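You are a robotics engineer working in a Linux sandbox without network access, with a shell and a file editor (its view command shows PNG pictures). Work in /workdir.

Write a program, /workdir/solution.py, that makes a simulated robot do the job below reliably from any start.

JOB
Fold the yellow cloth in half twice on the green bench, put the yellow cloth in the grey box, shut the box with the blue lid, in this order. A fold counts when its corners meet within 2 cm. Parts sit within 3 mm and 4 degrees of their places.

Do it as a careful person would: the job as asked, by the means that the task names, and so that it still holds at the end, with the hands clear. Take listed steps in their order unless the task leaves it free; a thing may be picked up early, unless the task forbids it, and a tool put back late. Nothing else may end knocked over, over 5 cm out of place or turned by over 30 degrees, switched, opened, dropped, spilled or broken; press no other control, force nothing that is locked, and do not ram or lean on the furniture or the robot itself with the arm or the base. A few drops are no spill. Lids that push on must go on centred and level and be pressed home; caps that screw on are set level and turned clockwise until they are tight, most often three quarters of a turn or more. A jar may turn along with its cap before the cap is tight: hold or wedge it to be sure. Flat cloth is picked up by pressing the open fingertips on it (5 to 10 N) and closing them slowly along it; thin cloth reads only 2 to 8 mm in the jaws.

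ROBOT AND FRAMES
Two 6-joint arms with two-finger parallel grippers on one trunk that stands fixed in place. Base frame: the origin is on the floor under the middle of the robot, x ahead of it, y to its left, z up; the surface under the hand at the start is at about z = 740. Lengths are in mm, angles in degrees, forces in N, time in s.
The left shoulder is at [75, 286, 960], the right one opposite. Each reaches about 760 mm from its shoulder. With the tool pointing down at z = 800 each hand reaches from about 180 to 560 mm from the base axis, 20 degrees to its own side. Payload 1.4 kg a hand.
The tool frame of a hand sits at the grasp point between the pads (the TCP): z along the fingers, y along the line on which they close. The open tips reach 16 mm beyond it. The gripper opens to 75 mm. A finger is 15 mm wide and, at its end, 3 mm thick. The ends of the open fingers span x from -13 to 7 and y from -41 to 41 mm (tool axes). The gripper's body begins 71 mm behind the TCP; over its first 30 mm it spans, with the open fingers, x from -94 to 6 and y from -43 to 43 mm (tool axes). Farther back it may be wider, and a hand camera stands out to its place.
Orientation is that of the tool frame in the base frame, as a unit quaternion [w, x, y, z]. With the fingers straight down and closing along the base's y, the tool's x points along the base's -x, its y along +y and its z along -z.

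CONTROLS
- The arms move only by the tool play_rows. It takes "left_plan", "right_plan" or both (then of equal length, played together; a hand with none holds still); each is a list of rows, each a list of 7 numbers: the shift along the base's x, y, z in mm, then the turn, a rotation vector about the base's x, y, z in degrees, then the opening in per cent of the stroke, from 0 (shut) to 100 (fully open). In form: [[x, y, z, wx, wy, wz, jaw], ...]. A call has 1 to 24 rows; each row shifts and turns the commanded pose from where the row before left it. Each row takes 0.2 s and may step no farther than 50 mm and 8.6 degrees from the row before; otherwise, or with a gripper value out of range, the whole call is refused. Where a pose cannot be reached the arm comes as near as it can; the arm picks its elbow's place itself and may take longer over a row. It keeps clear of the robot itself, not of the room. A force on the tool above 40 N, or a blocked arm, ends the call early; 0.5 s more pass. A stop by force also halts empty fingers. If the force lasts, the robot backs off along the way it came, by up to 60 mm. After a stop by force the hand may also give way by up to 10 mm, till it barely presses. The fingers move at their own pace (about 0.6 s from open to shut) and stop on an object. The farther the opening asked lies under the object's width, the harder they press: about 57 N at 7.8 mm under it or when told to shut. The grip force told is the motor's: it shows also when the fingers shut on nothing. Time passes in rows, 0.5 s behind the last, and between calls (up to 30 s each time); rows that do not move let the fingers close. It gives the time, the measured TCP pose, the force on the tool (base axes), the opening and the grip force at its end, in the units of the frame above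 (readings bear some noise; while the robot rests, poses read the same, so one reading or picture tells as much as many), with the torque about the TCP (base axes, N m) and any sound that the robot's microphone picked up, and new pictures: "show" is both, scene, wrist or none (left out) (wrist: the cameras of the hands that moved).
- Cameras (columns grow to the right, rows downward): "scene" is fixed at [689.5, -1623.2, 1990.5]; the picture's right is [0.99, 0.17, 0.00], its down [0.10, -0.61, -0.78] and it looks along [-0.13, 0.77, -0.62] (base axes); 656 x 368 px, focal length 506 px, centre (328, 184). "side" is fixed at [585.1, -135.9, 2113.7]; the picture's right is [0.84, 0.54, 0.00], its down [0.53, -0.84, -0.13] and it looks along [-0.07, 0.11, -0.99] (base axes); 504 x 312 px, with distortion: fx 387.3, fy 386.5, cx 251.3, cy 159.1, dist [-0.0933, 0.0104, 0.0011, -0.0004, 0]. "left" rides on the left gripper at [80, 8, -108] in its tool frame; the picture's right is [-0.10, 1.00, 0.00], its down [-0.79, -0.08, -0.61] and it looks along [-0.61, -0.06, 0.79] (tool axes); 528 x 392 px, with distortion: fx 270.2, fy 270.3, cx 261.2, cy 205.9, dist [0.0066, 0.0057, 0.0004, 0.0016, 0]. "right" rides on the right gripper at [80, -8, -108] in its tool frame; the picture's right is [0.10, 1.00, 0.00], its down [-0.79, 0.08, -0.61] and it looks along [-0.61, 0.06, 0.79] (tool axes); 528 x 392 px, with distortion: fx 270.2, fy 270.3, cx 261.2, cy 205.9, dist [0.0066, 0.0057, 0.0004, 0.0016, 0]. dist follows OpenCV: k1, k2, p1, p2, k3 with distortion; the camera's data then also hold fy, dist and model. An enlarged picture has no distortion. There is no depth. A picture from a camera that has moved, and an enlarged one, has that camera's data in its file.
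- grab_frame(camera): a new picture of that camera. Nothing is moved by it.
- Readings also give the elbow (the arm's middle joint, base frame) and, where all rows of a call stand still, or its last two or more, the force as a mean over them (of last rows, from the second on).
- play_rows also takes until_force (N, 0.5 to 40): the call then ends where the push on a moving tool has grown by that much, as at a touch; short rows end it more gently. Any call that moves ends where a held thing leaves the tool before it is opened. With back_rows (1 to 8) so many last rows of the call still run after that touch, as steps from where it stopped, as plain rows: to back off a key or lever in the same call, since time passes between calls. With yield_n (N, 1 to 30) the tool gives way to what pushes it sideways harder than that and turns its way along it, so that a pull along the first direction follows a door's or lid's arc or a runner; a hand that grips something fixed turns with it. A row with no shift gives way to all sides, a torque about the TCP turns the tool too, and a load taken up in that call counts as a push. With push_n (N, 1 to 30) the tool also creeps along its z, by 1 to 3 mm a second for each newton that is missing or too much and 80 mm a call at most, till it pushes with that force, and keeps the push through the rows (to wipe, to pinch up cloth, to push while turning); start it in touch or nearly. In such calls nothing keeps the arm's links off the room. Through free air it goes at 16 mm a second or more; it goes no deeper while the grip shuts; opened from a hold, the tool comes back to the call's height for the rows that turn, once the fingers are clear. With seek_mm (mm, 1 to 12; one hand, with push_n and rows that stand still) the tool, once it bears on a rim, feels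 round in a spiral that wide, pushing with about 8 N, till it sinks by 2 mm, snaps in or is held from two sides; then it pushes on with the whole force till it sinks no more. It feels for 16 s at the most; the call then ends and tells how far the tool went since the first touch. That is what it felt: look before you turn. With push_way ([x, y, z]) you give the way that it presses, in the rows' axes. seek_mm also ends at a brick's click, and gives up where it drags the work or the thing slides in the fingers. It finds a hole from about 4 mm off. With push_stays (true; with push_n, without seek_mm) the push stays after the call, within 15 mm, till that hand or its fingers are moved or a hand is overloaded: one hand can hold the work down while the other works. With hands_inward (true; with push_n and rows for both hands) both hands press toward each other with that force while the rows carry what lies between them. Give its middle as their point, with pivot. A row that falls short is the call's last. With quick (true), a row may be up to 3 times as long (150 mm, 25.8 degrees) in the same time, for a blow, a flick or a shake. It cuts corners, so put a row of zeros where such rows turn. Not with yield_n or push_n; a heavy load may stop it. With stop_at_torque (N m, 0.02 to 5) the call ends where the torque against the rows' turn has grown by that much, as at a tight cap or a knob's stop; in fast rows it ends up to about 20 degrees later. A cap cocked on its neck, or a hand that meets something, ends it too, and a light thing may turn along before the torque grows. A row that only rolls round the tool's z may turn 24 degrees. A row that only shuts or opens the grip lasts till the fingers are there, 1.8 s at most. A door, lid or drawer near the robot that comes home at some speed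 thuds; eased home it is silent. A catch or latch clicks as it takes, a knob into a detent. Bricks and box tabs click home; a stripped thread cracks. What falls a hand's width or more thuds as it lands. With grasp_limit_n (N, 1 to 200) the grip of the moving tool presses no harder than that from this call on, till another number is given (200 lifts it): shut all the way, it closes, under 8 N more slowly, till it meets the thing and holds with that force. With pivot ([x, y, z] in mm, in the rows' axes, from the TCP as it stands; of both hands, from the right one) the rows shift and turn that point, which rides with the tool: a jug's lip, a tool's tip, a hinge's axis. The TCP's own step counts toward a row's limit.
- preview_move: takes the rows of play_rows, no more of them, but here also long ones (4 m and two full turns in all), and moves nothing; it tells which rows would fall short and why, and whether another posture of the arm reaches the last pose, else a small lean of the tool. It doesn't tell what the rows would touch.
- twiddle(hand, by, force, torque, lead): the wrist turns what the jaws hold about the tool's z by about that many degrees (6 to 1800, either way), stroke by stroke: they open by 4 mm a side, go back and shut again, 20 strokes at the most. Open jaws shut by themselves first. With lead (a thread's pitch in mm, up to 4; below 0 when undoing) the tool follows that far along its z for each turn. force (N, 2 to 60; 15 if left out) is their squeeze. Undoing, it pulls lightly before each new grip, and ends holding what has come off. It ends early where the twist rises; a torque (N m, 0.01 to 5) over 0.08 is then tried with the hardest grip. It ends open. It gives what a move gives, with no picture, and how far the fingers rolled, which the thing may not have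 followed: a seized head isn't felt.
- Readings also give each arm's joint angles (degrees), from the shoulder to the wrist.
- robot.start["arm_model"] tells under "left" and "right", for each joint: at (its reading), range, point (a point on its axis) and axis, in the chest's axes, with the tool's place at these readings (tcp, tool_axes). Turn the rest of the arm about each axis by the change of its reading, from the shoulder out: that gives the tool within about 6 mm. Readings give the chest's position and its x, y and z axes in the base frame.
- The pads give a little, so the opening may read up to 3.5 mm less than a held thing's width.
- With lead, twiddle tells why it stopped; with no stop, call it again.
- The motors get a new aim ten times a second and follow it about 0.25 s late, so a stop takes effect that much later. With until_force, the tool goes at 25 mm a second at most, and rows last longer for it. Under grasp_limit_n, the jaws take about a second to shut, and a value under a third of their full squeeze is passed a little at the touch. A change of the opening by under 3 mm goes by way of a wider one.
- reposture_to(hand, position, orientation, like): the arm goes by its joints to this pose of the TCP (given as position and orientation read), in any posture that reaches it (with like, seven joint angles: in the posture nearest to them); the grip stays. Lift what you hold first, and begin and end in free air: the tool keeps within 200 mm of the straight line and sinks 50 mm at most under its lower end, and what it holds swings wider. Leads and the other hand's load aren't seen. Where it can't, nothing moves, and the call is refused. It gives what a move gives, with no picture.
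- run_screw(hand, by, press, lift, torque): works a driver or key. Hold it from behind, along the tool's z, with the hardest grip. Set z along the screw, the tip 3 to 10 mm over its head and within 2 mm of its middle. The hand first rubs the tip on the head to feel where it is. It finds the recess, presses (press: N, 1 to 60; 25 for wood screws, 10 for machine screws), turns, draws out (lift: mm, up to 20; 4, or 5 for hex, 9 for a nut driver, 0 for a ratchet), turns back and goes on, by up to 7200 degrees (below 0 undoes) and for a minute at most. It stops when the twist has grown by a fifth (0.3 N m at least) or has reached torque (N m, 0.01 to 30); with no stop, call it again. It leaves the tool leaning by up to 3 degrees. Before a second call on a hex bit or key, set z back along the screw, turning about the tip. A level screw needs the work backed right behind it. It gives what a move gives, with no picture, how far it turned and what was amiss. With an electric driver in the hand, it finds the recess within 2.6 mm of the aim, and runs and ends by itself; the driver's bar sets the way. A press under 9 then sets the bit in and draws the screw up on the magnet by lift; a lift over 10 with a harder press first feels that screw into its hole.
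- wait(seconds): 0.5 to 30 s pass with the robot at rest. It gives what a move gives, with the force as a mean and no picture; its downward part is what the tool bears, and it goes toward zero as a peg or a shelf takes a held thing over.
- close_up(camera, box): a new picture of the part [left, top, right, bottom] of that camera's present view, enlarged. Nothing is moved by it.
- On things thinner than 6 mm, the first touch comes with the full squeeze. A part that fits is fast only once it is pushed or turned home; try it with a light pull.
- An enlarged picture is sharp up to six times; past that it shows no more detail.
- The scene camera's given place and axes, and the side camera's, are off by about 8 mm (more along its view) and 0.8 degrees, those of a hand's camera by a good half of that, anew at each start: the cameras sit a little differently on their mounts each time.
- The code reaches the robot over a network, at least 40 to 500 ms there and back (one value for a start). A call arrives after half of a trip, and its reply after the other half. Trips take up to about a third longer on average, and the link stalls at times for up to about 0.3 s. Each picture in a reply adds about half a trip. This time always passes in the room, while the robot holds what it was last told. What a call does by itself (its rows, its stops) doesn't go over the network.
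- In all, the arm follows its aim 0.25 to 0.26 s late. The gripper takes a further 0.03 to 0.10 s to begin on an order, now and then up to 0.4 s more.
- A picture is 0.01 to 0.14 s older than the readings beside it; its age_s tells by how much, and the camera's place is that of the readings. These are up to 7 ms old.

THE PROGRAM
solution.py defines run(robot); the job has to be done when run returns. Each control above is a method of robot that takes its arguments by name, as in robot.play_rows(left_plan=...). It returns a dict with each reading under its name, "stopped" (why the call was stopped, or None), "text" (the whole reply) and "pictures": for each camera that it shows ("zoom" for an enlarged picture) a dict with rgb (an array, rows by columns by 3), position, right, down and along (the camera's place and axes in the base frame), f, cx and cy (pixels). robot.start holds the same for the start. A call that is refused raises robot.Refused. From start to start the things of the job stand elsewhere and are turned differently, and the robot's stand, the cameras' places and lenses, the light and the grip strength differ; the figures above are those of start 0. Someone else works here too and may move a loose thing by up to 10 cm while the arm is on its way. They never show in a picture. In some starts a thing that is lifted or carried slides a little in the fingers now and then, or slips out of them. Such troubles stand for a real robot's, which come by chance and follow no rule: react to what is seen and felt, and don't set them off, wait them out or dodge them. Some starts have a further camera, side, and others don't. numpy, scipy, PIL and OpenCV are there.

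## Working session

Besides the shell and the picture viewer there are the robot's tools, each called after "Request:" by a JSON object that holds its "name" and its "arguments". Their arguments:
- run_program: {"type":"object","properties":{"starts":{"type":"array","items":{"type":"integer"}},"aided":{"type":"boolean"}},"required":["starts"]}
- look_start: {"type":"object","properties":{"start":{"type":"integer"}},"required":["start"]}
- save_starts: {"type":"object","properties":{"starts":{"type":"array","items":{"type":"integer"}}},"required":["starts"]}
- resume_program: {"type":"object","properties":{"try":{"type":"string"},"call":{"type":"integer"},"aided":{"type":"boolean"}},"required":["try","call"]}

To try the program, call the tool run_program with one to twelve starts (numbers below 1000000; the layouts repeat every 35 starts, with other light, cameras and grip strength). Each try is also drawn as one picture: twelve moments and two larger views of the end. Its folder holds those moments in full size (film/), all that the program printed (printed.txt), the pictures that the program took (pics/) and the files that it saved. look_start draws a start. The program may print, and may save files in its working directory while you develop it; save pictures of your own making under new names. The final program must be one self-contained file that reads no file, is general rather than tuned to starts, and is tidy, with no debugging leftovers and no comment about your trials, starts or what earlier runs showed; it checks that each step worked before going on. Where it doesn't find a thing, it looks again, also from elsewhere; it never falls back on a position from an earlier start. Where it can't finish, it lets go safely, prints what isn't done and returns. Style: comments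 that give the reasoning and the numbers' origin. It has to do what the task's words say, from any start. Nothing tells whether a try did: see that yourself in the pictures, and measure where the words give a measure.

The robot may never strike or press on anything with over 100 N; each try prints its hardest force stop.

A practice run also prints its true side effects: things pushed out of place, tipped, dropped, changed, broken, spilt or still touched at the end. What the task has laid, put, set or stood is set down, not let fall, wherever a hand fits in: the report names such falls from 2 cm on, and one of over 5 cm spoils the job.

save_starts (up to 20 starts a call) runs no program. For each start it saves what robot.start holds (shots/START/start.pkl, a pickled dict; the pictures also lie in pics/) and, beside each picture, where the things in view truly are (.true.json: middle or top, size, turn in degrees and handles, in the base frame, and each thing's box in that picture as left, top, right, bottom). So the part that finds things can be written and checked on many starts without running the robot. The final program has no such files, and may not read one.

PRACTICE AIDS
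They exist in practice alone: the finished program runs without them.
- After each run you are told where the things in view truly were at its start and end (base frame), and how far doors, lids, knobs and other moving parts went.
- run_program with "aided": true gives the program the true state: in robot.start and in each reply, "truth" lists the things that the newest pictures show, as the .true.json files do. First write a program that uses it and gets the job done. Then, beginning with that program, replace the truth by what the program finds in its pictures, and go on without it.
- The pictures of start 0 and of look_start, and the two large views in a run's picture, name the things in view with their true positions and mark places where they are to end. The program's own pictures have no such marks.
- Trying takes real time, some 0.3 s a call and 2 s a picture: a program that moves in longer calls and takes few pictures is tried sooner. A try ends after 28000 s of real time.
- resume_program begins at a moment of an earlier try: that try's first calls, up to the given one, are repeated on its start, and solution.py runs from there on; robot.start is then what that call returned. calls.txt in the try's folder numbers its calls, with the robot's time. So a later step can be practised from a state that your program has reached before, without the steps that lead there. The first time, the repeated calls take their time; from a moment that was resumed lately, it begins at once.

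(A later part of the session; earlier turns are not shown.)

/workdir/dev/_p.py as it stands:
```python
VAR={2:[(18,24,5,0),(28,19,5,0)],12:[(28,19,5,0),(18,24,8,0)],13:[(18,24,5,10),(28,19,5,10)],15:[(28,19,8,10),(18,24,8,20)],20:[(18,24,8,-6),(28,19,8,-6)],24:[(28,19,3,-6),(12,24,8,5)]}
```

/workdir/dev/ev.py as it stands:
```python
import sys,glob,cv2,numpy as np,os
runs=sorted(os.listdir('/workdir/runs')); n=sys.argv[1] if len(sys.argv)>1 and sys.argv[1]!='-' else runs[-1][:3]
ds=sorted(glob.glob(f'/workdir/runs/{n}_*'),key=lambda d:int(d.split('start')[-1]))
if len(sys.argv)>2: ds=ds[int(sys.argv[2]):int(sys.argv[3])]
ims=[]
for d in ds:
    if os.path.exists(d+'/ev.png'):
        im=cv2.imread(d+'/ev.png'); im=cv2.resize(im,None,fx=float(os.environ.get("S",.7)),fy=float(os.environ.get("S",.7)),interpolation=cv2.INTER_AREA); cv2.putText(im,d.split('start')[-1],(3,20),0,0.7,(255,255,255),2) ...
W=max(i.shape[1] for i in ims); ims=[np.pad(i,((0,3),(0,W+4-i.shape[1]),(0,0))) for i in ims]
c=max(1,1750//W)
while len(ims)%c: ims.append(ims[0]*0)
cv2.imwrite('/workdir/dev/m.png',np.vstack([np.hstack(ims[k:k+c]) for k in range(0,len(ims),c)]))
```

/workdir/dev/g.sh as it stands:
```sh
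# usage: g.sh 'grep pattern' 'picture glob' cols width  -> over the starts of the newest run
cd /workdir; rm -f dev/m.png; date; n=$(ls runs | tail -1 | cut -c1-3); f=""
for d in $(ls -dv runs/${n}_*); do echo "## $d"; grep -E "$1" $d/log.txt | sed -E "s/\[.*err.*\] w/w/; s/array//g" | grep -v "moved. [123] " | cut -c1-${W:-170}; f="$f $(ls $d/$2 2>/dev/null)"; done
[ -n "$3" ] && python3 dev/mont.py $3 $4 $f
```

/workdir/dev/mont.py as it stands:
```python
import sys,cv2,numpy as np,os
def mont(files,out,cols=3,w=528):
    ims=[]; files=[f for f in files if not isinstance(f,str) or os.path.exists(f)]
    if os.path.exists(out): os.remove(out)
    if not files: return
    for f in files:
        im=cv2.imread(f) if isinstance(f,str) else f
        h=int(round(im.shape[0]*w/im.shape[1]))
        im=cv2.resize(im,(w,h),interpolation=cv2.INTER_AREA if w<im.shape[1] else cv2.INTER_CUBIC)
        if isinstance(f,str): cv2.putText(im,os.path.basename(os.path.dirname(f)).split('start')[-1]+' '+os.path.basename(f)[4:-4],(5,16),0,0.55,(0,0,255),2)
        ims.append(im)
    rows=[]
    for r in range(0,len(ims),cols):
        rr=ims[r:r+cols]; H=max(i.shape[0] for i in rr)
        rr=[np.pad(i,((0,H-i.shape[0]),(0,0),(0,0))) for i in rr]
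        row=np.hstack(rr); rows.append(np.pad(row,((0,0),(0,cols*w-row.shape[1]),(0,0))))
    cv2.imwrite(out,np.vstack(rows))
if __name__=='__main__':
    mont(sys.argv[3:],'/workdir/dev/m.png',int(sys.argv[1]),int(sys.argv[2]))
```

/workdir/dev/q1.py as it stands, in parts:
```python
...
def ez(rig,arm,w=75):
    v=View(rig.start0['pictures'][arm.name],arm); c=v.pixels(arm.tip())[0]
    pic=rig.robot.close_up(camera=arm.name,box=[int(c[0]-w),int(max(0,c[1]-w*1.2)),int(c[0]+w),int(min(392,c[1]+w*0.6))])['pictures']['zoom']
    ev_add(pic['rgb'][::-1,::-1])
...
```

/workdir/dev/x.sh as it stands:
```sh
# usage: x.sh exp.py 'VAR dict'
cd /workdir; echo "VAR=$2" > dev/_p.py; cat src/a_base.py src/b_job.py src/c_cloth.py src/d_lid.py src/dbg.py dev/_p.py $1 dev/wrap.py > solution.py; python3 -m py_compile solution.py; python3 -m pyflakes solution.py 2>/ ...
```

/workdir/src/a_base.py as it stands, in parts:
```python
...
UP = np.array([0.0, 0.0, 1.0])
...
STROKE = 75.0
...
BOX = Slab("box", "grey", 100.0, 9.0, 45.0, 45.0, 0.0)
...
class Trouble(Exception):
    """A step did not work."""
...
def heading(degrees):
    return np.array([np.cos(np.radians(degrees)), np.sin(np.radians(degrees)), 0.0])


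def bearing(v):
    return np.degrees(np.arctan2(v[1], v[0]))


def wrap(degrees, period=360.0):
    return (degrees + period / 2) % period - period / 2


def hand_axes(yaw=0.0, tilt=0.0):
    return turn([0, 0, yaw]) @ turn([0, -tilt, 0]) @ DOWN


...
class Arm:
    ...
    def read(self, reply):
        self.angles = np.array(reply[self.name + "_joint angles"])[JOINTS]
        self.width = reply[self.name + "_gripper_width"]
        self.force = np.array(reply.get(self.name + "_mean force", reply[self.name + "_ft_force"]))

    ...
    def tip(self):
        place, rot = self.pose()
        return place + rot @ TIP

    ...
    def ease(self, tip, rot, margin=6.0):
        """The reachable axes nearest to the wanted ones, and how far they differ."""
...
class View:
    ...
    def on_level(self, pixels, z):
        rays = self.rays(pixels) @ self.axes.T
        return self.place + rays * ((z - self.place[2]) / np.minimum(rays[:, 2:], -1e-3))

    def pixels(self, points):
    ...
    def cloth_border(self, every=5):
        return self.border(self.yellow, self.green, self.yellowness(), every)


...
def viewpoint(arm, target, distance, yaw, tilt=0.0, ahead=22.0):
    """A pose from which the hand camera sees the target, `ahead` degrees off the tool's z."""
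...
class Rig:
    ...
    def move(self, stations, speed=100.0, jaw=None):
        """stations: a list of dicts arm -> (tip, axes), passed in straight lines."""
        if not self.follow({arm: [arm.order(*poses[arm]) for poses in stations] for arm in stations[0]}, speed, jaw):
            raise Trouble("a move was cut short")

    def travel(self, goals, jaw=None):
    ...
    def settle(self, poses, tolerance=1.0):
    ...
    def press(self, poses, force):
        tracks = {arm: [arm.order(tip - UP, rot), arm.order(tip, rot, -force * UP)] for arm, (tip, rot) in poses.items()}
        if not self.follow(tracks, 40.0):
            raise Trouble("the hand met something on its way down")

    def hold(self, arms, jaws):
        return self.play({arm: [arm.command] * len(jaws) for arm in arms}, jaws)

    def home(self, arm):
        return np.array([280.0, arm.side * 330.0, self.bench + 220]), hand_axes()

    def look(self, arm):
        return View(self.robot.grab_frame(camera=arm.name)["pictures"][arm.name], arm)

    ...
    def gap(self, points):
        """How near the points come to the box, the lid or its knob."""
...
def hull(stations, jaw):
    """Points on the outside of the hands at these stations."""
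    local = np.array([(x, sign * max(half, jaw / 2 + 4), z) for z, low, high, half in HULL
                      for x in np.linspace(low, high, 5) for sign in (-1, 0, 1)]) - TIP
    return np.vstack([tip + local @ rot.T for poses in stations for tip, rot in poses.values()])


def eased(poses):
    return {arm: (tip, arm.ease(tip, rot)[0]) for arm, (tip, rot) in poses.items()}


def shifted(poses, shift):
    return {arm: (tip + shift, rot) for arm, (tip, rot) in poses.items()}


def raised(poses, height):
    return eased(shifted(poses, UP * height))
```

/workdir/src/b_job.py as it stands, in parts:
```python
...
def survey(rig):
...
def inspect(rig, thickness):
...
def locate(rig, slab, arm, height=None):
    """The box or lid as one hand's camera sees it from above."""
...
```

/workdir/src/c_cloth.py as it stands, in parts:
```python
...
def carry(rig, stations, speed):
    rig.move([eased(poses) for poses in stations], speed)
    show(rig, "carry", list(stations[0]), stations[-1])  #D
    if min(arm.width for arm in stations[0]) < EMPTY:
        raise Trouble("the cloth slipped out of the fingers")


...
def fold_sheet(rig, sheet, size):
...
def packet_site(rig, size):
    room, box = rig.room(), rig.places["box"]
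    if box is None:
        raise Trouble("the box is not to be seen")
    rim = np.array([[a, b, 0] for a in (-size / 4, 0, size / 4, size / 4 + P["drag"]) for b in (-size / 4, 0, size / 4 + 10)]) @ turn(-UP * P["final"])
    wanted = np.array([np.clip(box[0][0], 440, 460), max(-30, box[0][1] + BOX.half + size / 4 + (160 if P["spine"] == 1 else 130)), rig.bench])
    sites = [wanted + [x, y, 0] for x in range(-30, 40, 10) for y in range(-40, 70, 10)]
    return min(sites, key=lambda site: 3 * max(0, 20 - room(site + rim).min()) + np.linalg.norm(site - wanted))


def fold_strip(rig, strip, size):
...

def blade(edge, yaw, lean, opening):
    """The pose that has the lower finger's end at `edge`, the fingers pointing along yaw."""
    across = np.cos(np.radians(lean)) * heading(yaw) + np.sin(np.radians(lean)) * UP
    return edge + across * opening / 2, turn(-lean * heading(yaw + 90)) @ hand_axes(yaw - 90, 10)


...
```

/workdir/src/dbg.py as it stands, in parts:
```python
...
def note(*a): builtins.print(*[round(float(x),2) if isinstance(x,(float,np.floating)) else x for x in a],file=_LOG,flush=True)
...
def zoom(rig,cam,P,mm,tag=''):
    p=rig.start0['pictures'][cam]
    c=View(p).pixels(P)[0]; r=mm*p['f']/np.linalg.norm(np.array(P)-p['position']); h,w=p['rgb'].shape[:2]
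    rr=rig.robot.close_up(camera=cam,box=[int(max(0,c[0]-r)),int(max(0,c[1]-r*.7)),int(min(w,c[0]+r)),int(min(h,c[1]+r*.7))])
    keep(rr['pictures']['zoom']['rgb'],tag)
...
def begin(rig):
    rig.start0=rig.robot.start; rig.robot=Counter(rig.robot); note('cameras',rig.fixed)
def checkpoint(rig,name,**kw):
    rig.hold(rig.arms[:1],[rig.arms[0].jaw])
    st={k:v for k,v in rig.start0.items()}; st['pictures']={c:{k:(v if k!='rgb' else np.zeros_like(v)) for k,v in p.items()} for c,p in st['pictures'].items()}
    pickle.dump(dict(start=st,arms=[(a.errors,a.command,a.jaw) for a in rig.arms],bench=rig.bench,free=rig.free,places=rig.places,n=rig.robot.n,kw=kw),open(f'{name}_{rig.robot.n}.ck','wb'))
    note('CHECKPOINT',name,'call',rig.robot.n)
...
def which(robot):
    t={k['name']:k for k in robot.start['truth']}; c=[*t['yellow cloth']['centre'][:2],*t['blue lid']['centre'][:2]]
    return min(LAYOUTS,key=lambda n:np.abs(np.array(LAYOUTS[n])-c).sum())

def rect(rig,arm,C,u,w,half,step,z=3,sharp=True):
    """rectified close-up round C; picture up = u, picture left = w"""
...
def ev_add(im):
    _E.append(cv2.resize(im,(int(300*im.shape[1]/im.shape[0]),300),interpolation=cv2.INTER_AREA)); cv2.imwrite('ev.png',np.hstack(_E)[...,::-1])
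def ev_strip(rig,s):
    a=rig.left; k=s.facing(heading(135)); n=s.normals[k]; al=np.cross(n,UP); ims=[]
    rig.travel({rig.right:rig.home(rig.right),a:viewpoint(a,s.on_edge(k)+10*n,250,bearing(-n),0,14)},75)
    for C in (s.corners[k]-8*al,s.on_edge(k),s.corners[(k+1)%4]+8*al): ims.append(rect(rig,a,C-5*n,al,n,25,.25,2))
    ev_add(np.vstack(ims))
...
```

View /workdir/dev/m.png

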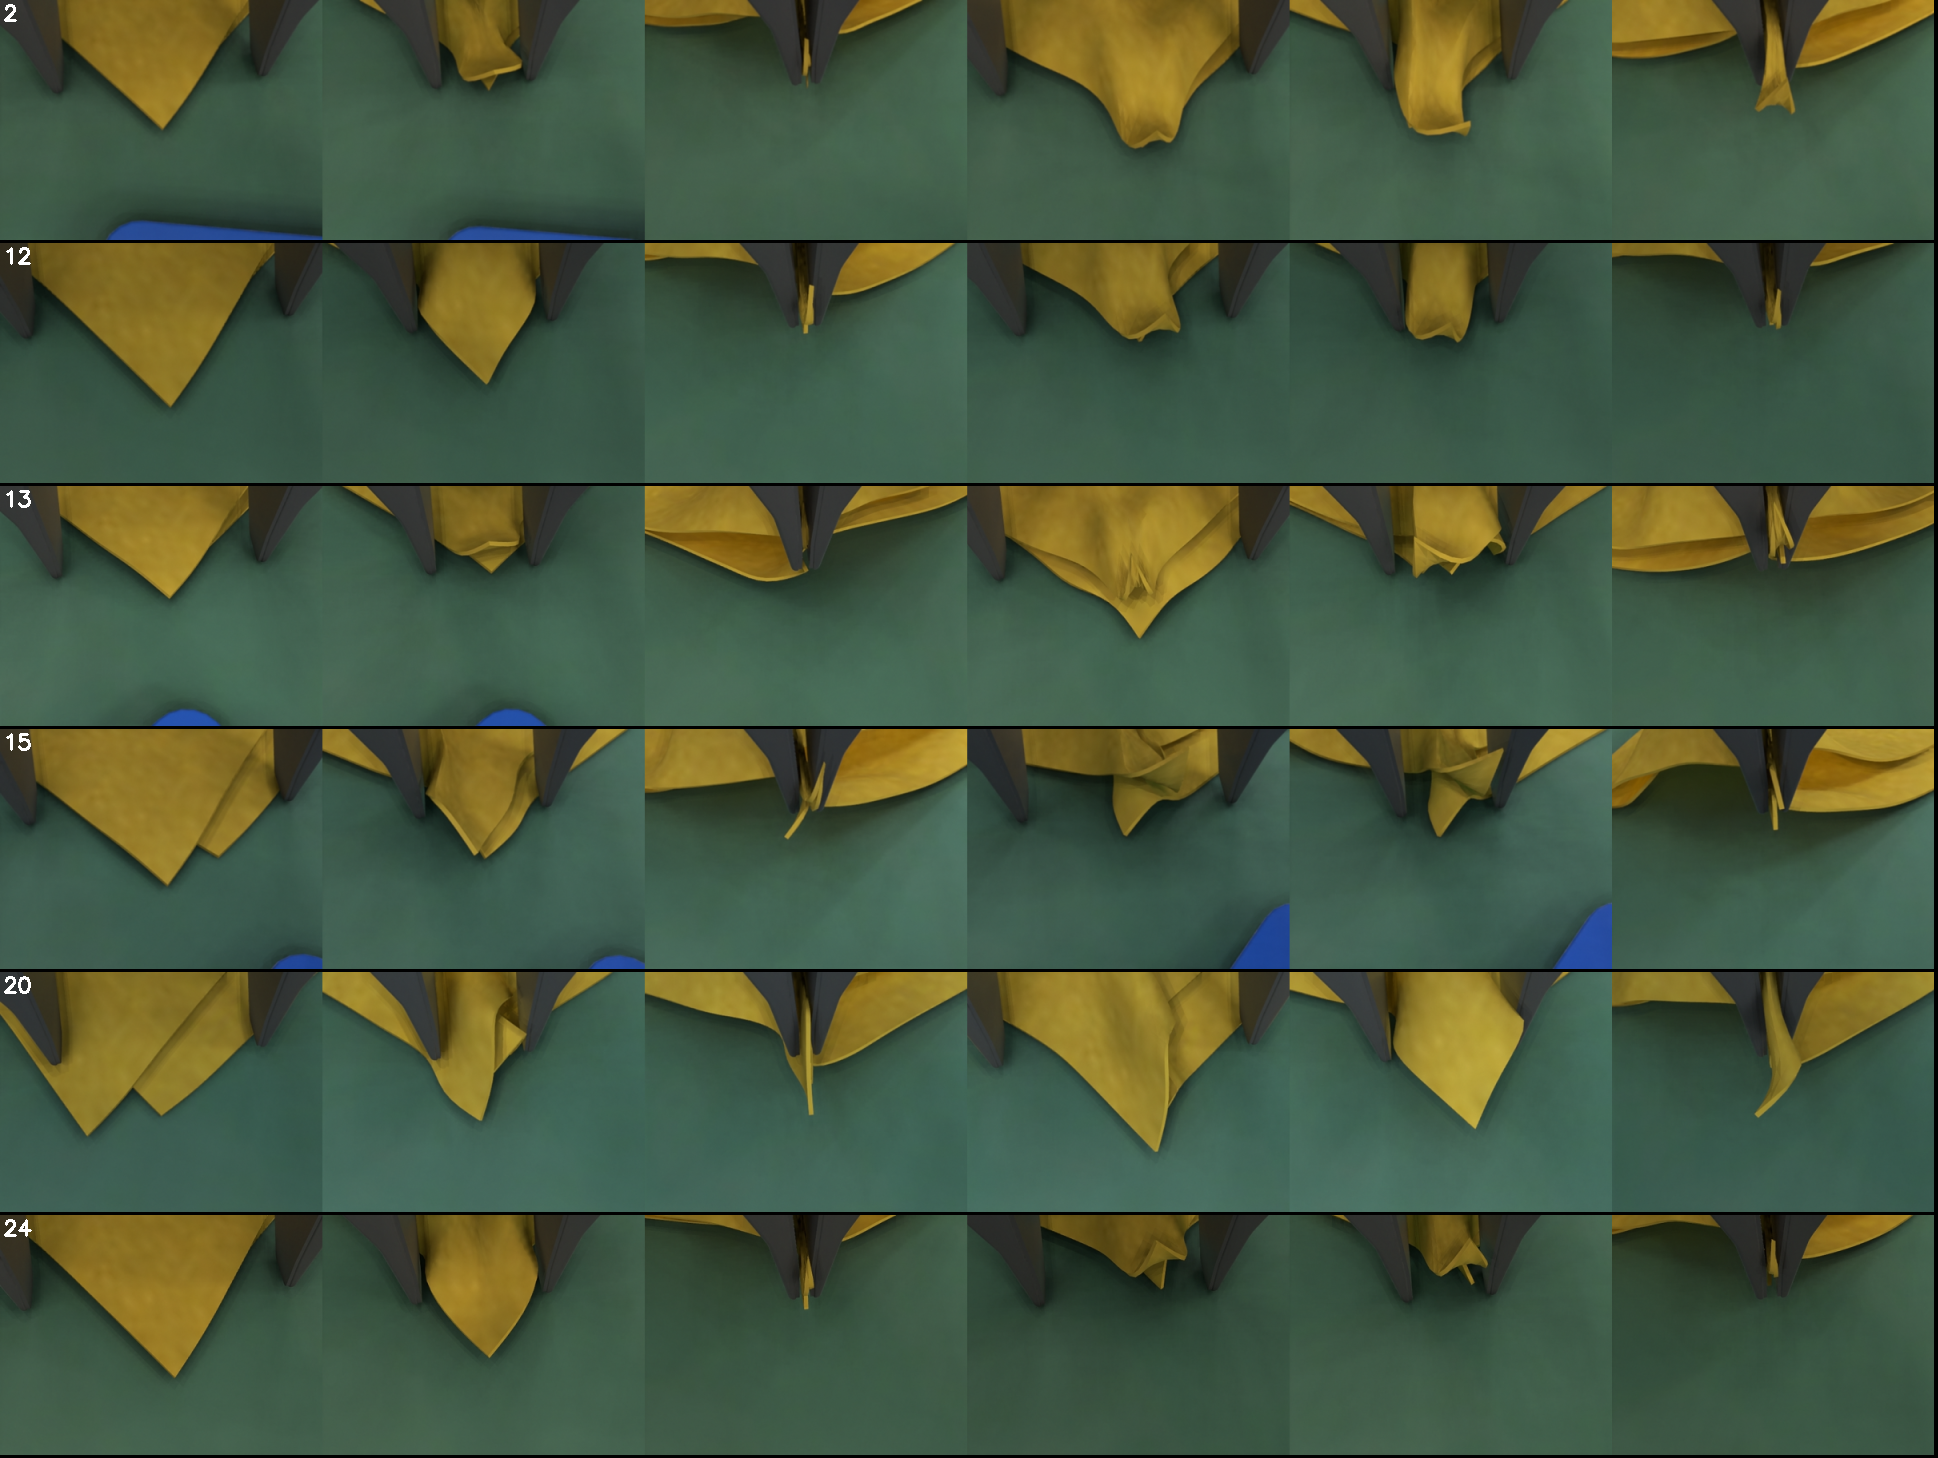

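```bash
cd /workdir; python3 - <<'E'
s=open('src/c_cloth.py').read()
a=s.index('def blade(')
s=s[:a]+'''def loose_corner(view, corner, way):
    """Where the outermost of the two loose edges meet."""
    seen = view.on_level(view.cloth_border(1), corner[2] + 2) - corner
    seen = seen[np.linalg.norm(seen, axis=1) < 50]
    if len(seen) < 40:
        raise Trouble("the cloth has been moved")
    return corner + sum(np.percentile(seen @ side, 97) * side for side in (heading(way - 45), heading(way + 45)))


def gather(rig, packet, toward):
    arm = rig.right
    k = int(np.argmax((packet.corners - packet.middle) @ heading(toward)))
    way = bearing(packet.normals[k] + packet.normals[k - 1])
    corner, axis = packet.corners[k], way - P["bias"]
    rig.travel({rig.left: rig.home(rig.left)})

    def at(high):
        return {arm: (corner - P["depth"] * heading(way) + P["aside"] * heading(axis + 90) + high * UP, hand_axes(axis, P["gtilt"]))}

    rig.travel(raised(at(0), 70), STROKE)
    rig.move([eased(at(35))], 70)
    rig.settle(eased(at(35)), 2)
    corner = loose_corner(rig.look(arm), corner, way)
    note("corner", way, corner - packet.corners[k], arm.ease(*at(0)[arm])[1])  #D
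    grips = eased(at(0))
    rig.move([shifted(grips, 9 * UP)], 60)
    rig.settle(shifted(grips, 9 * UP))
    rig.press(grips, P["gforce"])
    jaws = list(np.linspace(STROKE, 0, 20)[1:]) + [0, 0]
    ez(rig, arm); rig.hold([arm], jaws[:11]); ez(rig, arm)
    rig.hold([arm], jaws[11:])
    arm.trim = np.zeros(6)
    rig.move([grips], 60)
    note("gather", arm.width)  #D
    return grips[arm][0], way


def lay_packet(rig, grip, way, middle, final, size, high, over):
    """Lifts the packet by its gathered corner and lays it down with that corner pointing along `final`."""
    arm, length = rig.right, size / 2 ** 0.5 - P["short"]
    u, w = heading(way), heading(final)

    def at(place, yaw):
        return {arm: (place, hand_axes(yaw - P["bias"], P["ltilt"]))}

    end = middle + w * (size / 8 ** 0.5 - P["short"] + P["fwd"])
    carry(rig, [at(grip + up * UP - P["peel"] * up * u, way) for up in (15, high / 2, high)], 70)
    start = grip + high * UP - P["peel"] * high * u
    path = [(end + forward * w + up * UP) for forward, up in (
        (-length - 25, length + 50), (-length, length + 12), (25 - length, length - 10), (18 - length / 2, length / 2), (-15, 35), (0, P["glow"]))
        if up < high + 1]
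    if over:
        path[0][2] = max(path[0][2], start[2])
    carry(rig, [at(start + t * (path[0] - start), way + t * (final - way)) for t in (0.25, 0.5, 0.75, 1)], 90)
    if over: zoom(rig, "scene", path[0] - 100 * UP, 220, "hang")  #D
    carry(rig, [at(place, final) for place in path[1:]], 50)
    note("end gap", rig.gap(hull([at(path[-1], final)], 36)))  #D
    rig.hold([arm], [8, 14, 20, 28, 36, 36])
    rig.move([raised(at(path[-1], final), 40), raised(at(path[-1], final), 90)], 60)
    rig.places["cloth"] = middle


def square_up(rig, packet, size):
    grip, way = gather(rig, packet, P["final"] + 45)
    lay_packet(rig, grip, way, packet.middle, way, size, P["blift"], False)


def pack(rig, packet, size):
    rig.travel({rig.left: rig.home(rig.left)})
    box = locate(rig, BOX, rig.right)
    grip, way = gather(rig, packet, P["final"] + 45)
    floor = box[0] - UP * (BOX.depth - 4)
    lay_packet(rig, grip, way, floor, 45 + wrap(bearing(box[1][:, 0]), 90), size, 245, True)
    return box
'''
s=s.replace('''(160 if P["spine"] == 1 else 130)''','150')
open('src/c_cloth.py','w').write(s)
s=open('src/dbg.py').read()
s=s[:s.index('D=dict(')]+'''def ez(rig,arm,w=95):
    if not P.get('ez'): return
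    v=View(rig.start0['pictures'][arm.name],arm); c=v.pixels(arm.tip())[0]
    pic=rig.robot.close_up(camera=arm.name,box=[int(c[0]-w),int(max(0,c[1]-w*1.3)),int(c[0]+w),int(min(392,c[1]+w*0.7))])['pictures']['zoom']
    ev_add(pic['rgb'])
def ev_packet(rig,s,B=None):
    a=rig.right; f=0 if B is not None else P['final']; X=heading(f); Y=heading(90+f); M=s.middle if B is None else B
    rig.travel({rig.left:rig.home(rig.left),a:viewpoint(a,M+[0,-10,0],330,0,-12,18)},75)
    ev_add(rect(rig,a,M,X,Y,105,.5))
    C=max(s.corners,key=lambda p:p@(X+Y))-10*(X+Y) if B is None else B+62*(X+Y)
    rig.travel({a:viewpoint(a,C,200,30,-15,18)},75)
    ev_add(rect(rig,a,C,X,Y,35,.2,5))
def ev_box(rig): ev_packet(rig,None,rig.places['box'][0]-41*UP)
D=dict(off=1.5,lean1=10,drag1=30,push=15,down=6,oi=4,si=7,far=12,near=28,opening=38,force=6,pull=0,lean2=45,rehigh=10,extra=4,reopen=44,deep=22,drag=90,skim=30,low=16,diag=-20,off2=0,final=0,slope=10,
       bias=0,depth=32,aside=0,gtilt=15,gforce=6,short=32,ltilt=22,fwd=0,peel=0.3,glow=8,blift=110)
'''
open('src/dbg.py','w').write(s)
E
cat > dev/f1.py <<'E'
def run(robot):
    global P
    rig=Rig(robot); begin(rig); V=VAR.get(which(robot),{}); P={**D,**VAR.get('all',{}),**V}; note('VAR',V)
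    sheet=survey(rig); size=sheet.lengths.mean()
    fold_sheet(rig,sheet,size); sheet=inspect(rig,10.0)
    if sheet.lengths.min()>250: fold_sheet(rig,sheet,size); sheet=inspect(rig,10.0)
    if P.get('evs'): ev_strip(rig,sheet)
    checkpoint(rig,'s1',sheet=(sheet.corners,sheet.bows),size=size)
    fold_strip(rig,sheet,size); sheet=inspect(rig,10.0); ev_packet(rig,sheet)
    checkpoint(rig,'s2',sheet=(sheet.corners,sheet.bows),size=size)
    if P['blift']: square_up(rig,sheet,size); sheet=inspect(rig,10.0); ev_packet(rig,sheet); P['ez']=0
    pack(rig,sheet,size); ev_box(rig)
    checkpoint(rig,'s3',size=size)
E
bash dev/x.sh dev/f1.py '{"all":dict(ez=1),2:dict(),12:dict(blift=0),13:dict(blift=200,gtilt=8),15:dict(blift=0,gtilt=25,bias=10),19:dict(blift=60,bias=10,depth=38),20:dict(blift=0,depth=38,gtilt=8),24:dict(blift=110,bias=15,depth=38,gtilt=22)}'
```

```text
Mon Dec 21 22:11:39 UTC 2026
```

Request:
{"name": "run_program", "arguments": {"starts": [2,12,13,15,19,20,24], "aided": true}}

```text
start 2: the program ran to its end; ended at 222 s after 134 calls; force stops 0; side effects: none; picture: runs/055_start2/film.png
truly, at the start (base frame, mm): yellow cloth middle [447.0, -26.0, 741.0]; green bench top [549.0, -50.0, 740.0], turned -90.0 degrees; box top [400.0, -370.0, 744.0], turned -90.0 degrees; blue lid middle [412.0, 326.0, 758.0], turned -103.0 degrees; grey box middle [400.0, -370.0, 762.0], turned -90.0 degrees
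truly, at the end (base frame, mm): yellow cloth middle [312.0, -426.0, 773.0]; green bench top [549.0, -50.0, 740.0], turned -90.0 degrees; box top [400.0, -370.0, 744.0], turned -90.0 degrees; blue lid middle [412.0, 326.0, 758.0], turned -103.0 degrees; grey box middle [400.0, -370.0, 762.0], turned -90.0 degrees

start 12: the program ran to its end; ended at 170 s after 96 calls; force stops 0; side effects: none; picture: runs/055_start12/film.png
truly, at the start (base frame, mm): yellow cloth middle [458.0, -19.0, 741.0]; green bench top [599.0, 0.0, 740.0], turned -90.0 degrees; box top [450.0, -320.0, 744.0], turned -90.0 degrees; blue lid middle [472.0, 371.0, 758.0], turned 111.0 degrees; grey box middle [450.0, -320.0, 762.0], turned -90.0 degrees
truly, at the end (base frame, mm): yellow cloth middle [445.0, 14.0, 748.0]; green bench top [599.0, 0.0, 740.0], turned -90.0 degrees; box top [450.0, -320.0, 744.0], turned -90.0 degrees; blue lid middle [472.0, 371.0, 758.0], turned 111.0 degrees; grey box middle [450.0, -320.0, 762.0], turned -90.0 degrees

start 13: the program ran to its end; ended at 235 s after 133 calls; force stops 0; side effects: none; picture: runs/055_start13/film.png
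truly, at the start (base frame, mm): yellow cloth middle [426.0, -17.0, 741.0]; green bench top [599.0, 0.0, 740.0], turned -90.0 degrees; box top [450.0, -320.0, 744.0], turned -90.0 degrees; blue lid middle [504.0, 355.0, 758.0], turned 124.0 degrees; grey box middle [450.0, -320.0, 762.0], turned -90.0 degrees
truly, at the end (base frame, mm): yellow cloth middle [379.0, -349.0, 763.0]; green bench top [599.0, 0.0, 740.0], turned -90.0 degrees; box top [450.0, -320.0, 744.0], turned -90.0 degrees; blue lid middle [504.0, 355.0, 758.0], turned 124.0 degrees; grey box middle [450.0, -320.0, 762.0], turned -90.0 degrees

start 15: the program ran to its end; ended at 207 s after 108 calls; force stops 0; side effects: none; picture: runs/055_start15/film.png
truly, at the start (base frame, mm): yellow cloth middle [434.0, -15.0, 741.0]; green bench top [599.0, 0.0, 740.0], turned -90.0 degrees; box top [450.0, -320.0, 744.0], turned -90.0 degrees; blue lid middle [448.0, 346.0, 758.0], turned -45.0 degrees; grey box middle [450.0, -320.0, 762.0], turned -90.0 degrees
truly, at the end (base frame, mm): yellow cloth middle [420.0, -348.0, 773.0]; green bench top [599.0, 0.0, 740.0], turned -90.0 degrees; box top [450.0, -320.0, 744.0], turned -90.0 degrees; blue lid middle [448.0, 346.0, 758.0], turned -45.0 degrees; grey box middle [450.0, -320.0, 762.0], turned -90.0 degrees

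start 19: the program ran to its end; ended at 189 s after 115 calls; force stops 0; side effects: gc cloth is still touched; picture: runs/055_start19/film.png
truly, at the start (base frame, mm): yellow cloth middle [464.0, -10.0, 741.0]; green bench top [649.0, -50.0, 740.0], turned -90.0 degrees; box top [500.0, -370.0, 744.0], turned -90.0 degrees; blue lid middle [498.0, 382.0, 758.0], turned -126.0 degrees; grey box middle [500.0, -370.0, 762.0], turned -90.0 degrees
truly, at the end (base frame, mm): yellow cloth middle [475.0, -25.0, 816.0]; green bench top [649.0, -50.0, 740.0], turned -90.0 degrees; box top [500.0, -370.0, 744.0], turned -90.0 degrees; blue lid middle [498.0, 382.0, 758.0], turned -126.0 degrees; grey box middle [500.0, -370.0, 762.0], turned -90.0 degrees

start 20: the program ran to its end; ended at 212 s after 109 calls; force stops 0; side effects: none; picture: runs/055_start20/film.png
truly, at the start (base frame, mm): yellow cloth middle [449.0, 33.0, 741.0]; green bench top [549.0, 0.0, 740.0], turned -90.0 degrees; box top [400.0, -320.0, 744.0], turned -90.0 degrees; blue lid middle [538.0, 372.0, 758.0], turned 163.0 degrees; grey box middle [400.0, -320.0, 762.0], turned -90.0 degrees
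truly, at the end (base frame, mm): yellow cloth middle [394.0, -344.0, 758.0]; green bench top [549.0, 0.0, 740.0], turned -90.0 degrees; box top [400.0, -320.0, 744.0], turned -90.0 degrees; blue lid middle [538.0, 372.0, 758.0], turned 163.0 degrees; grey box middle [400.0, -320.0, 762.0], turned -90.0 degrees

start 24: the program ran to its end; ended at 278 s after 131 calls; force stops 0; side effects: none; picture: runs/055_start24/film.png
truly, at the start (base frame, mm): yellow cloth middle [454.0, -19.0, 741.0]; green bench top [599.0, 0.0, 740.0], turned -90.0 degrees; box top [450.0, -320.0, 744.0], turned -90.0 degrees; blue lid middle [629.0, 313.0, 758.0], turned -155.0 degrees; grey box middle [450.0, -320.0, 762.0], turned -90.0 degrees
truly, at the end (base frame, mm): yellow cloth middle [433.0, -335.0, 759.0]; green bench top [599.0, 0.0, 740.0], turned -90.0 degrees; box top [450.0, -320.0, 744.0], turned -90.0 degrees; blue lid middle [629.0, 313.0, 758.0], turned -155.0 degrees; grey box middle [450.0, -320.0, 762.0], turned -90.0 degrees
```

```bash
cd /workdir; W=200 bash dev/g.sh 'TROUBLE|STOPPED|regrip|gather|corner|end gap|moved.*box'; S=.75 python3 dev/ev.py
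```

```text
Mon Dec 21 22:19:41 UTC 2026
## runs/055_start2
regrip [[126.0, 122.0], [138.0, 146.0]] 3.6 1.8
corner 46.74 [4.1 9.8 0. ] 5.0
STOPPED 139.9 ['stopped in row 6 (right hand): the held thing left the tool; the commanded pose is now the measured one'] [8.1]
gather 4.2
end gap 148.66
corner 45.89 [37.2 11.9  0. ] 10.0
gather 1.0
end gap -33.82
## runs/055_start12
regrip [[146.0, 123.0], [136.0, 141.0]] 4.5 1.5
corner 32.32 [26.2 26.9  0. ] 10.0
gather 0.0
TROUBLE crash Trouble('the cloth slipped out of the fingers') ['run:1404', 'pack:1102', 'lay_packet:1076', 'carry:831']
## runs/055_start13
regrip [[137.0, 122.0], [133.0, 149.0]] 3.6 1.8
corner 50.07 [9.6 3.5 0. ] 10.0
gather 3.7
end gap 136.36
corner 44.4 [13.6 19.   0. ] 10.0
gather 1.8
end gap -33.89
## runs/055_start15
regrip [[124.0, 123.0], [137.0, 149.0]] 2.9 1.9
corner 52.83 [5.4 9.8 0. ] 0.0
STOPPED 167.5 ['stopped in row 11 (right hand): the held thing left the tool; the commanded pose is now the measured one'] [34.2]
gather 2.2
end gap -33.9
## runs/055_start19
regrip [[142.0, 122.0], [135.0, 142.0]] 2.3 2.0
corner 45.02 [5.1 6.2 0. ] 5.0
gather 3.5
end gap 182.02
corner 48.5 [27.3 33.1  0. ] 15.0
gather 0.5
TROUBLE crash Trouble('the cloth slipped out of the fingers') ['run:1404', 'pack:1102', 'lay_packet:1076', 'carry:831']
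## runs/055_start20
regrip [[125.0, 123.0], [131.0, 145.0]] 4.1 1.9
corner 52.04 [ 5.4 12.2  0. ] 10.0
gather 4.5
end gap -33.92
## runs/055_start24
regrip [[136.0, 127.0], [133.0, 147.0]] 3.2 1.7
corner 49.27 [17.  -0.5  0. ] 5.0
gather 3.7
end gap 107.32
corner 49.88 [23.7 15.5  0. ] 5.0
gather 2.3
end gap -34.13
```

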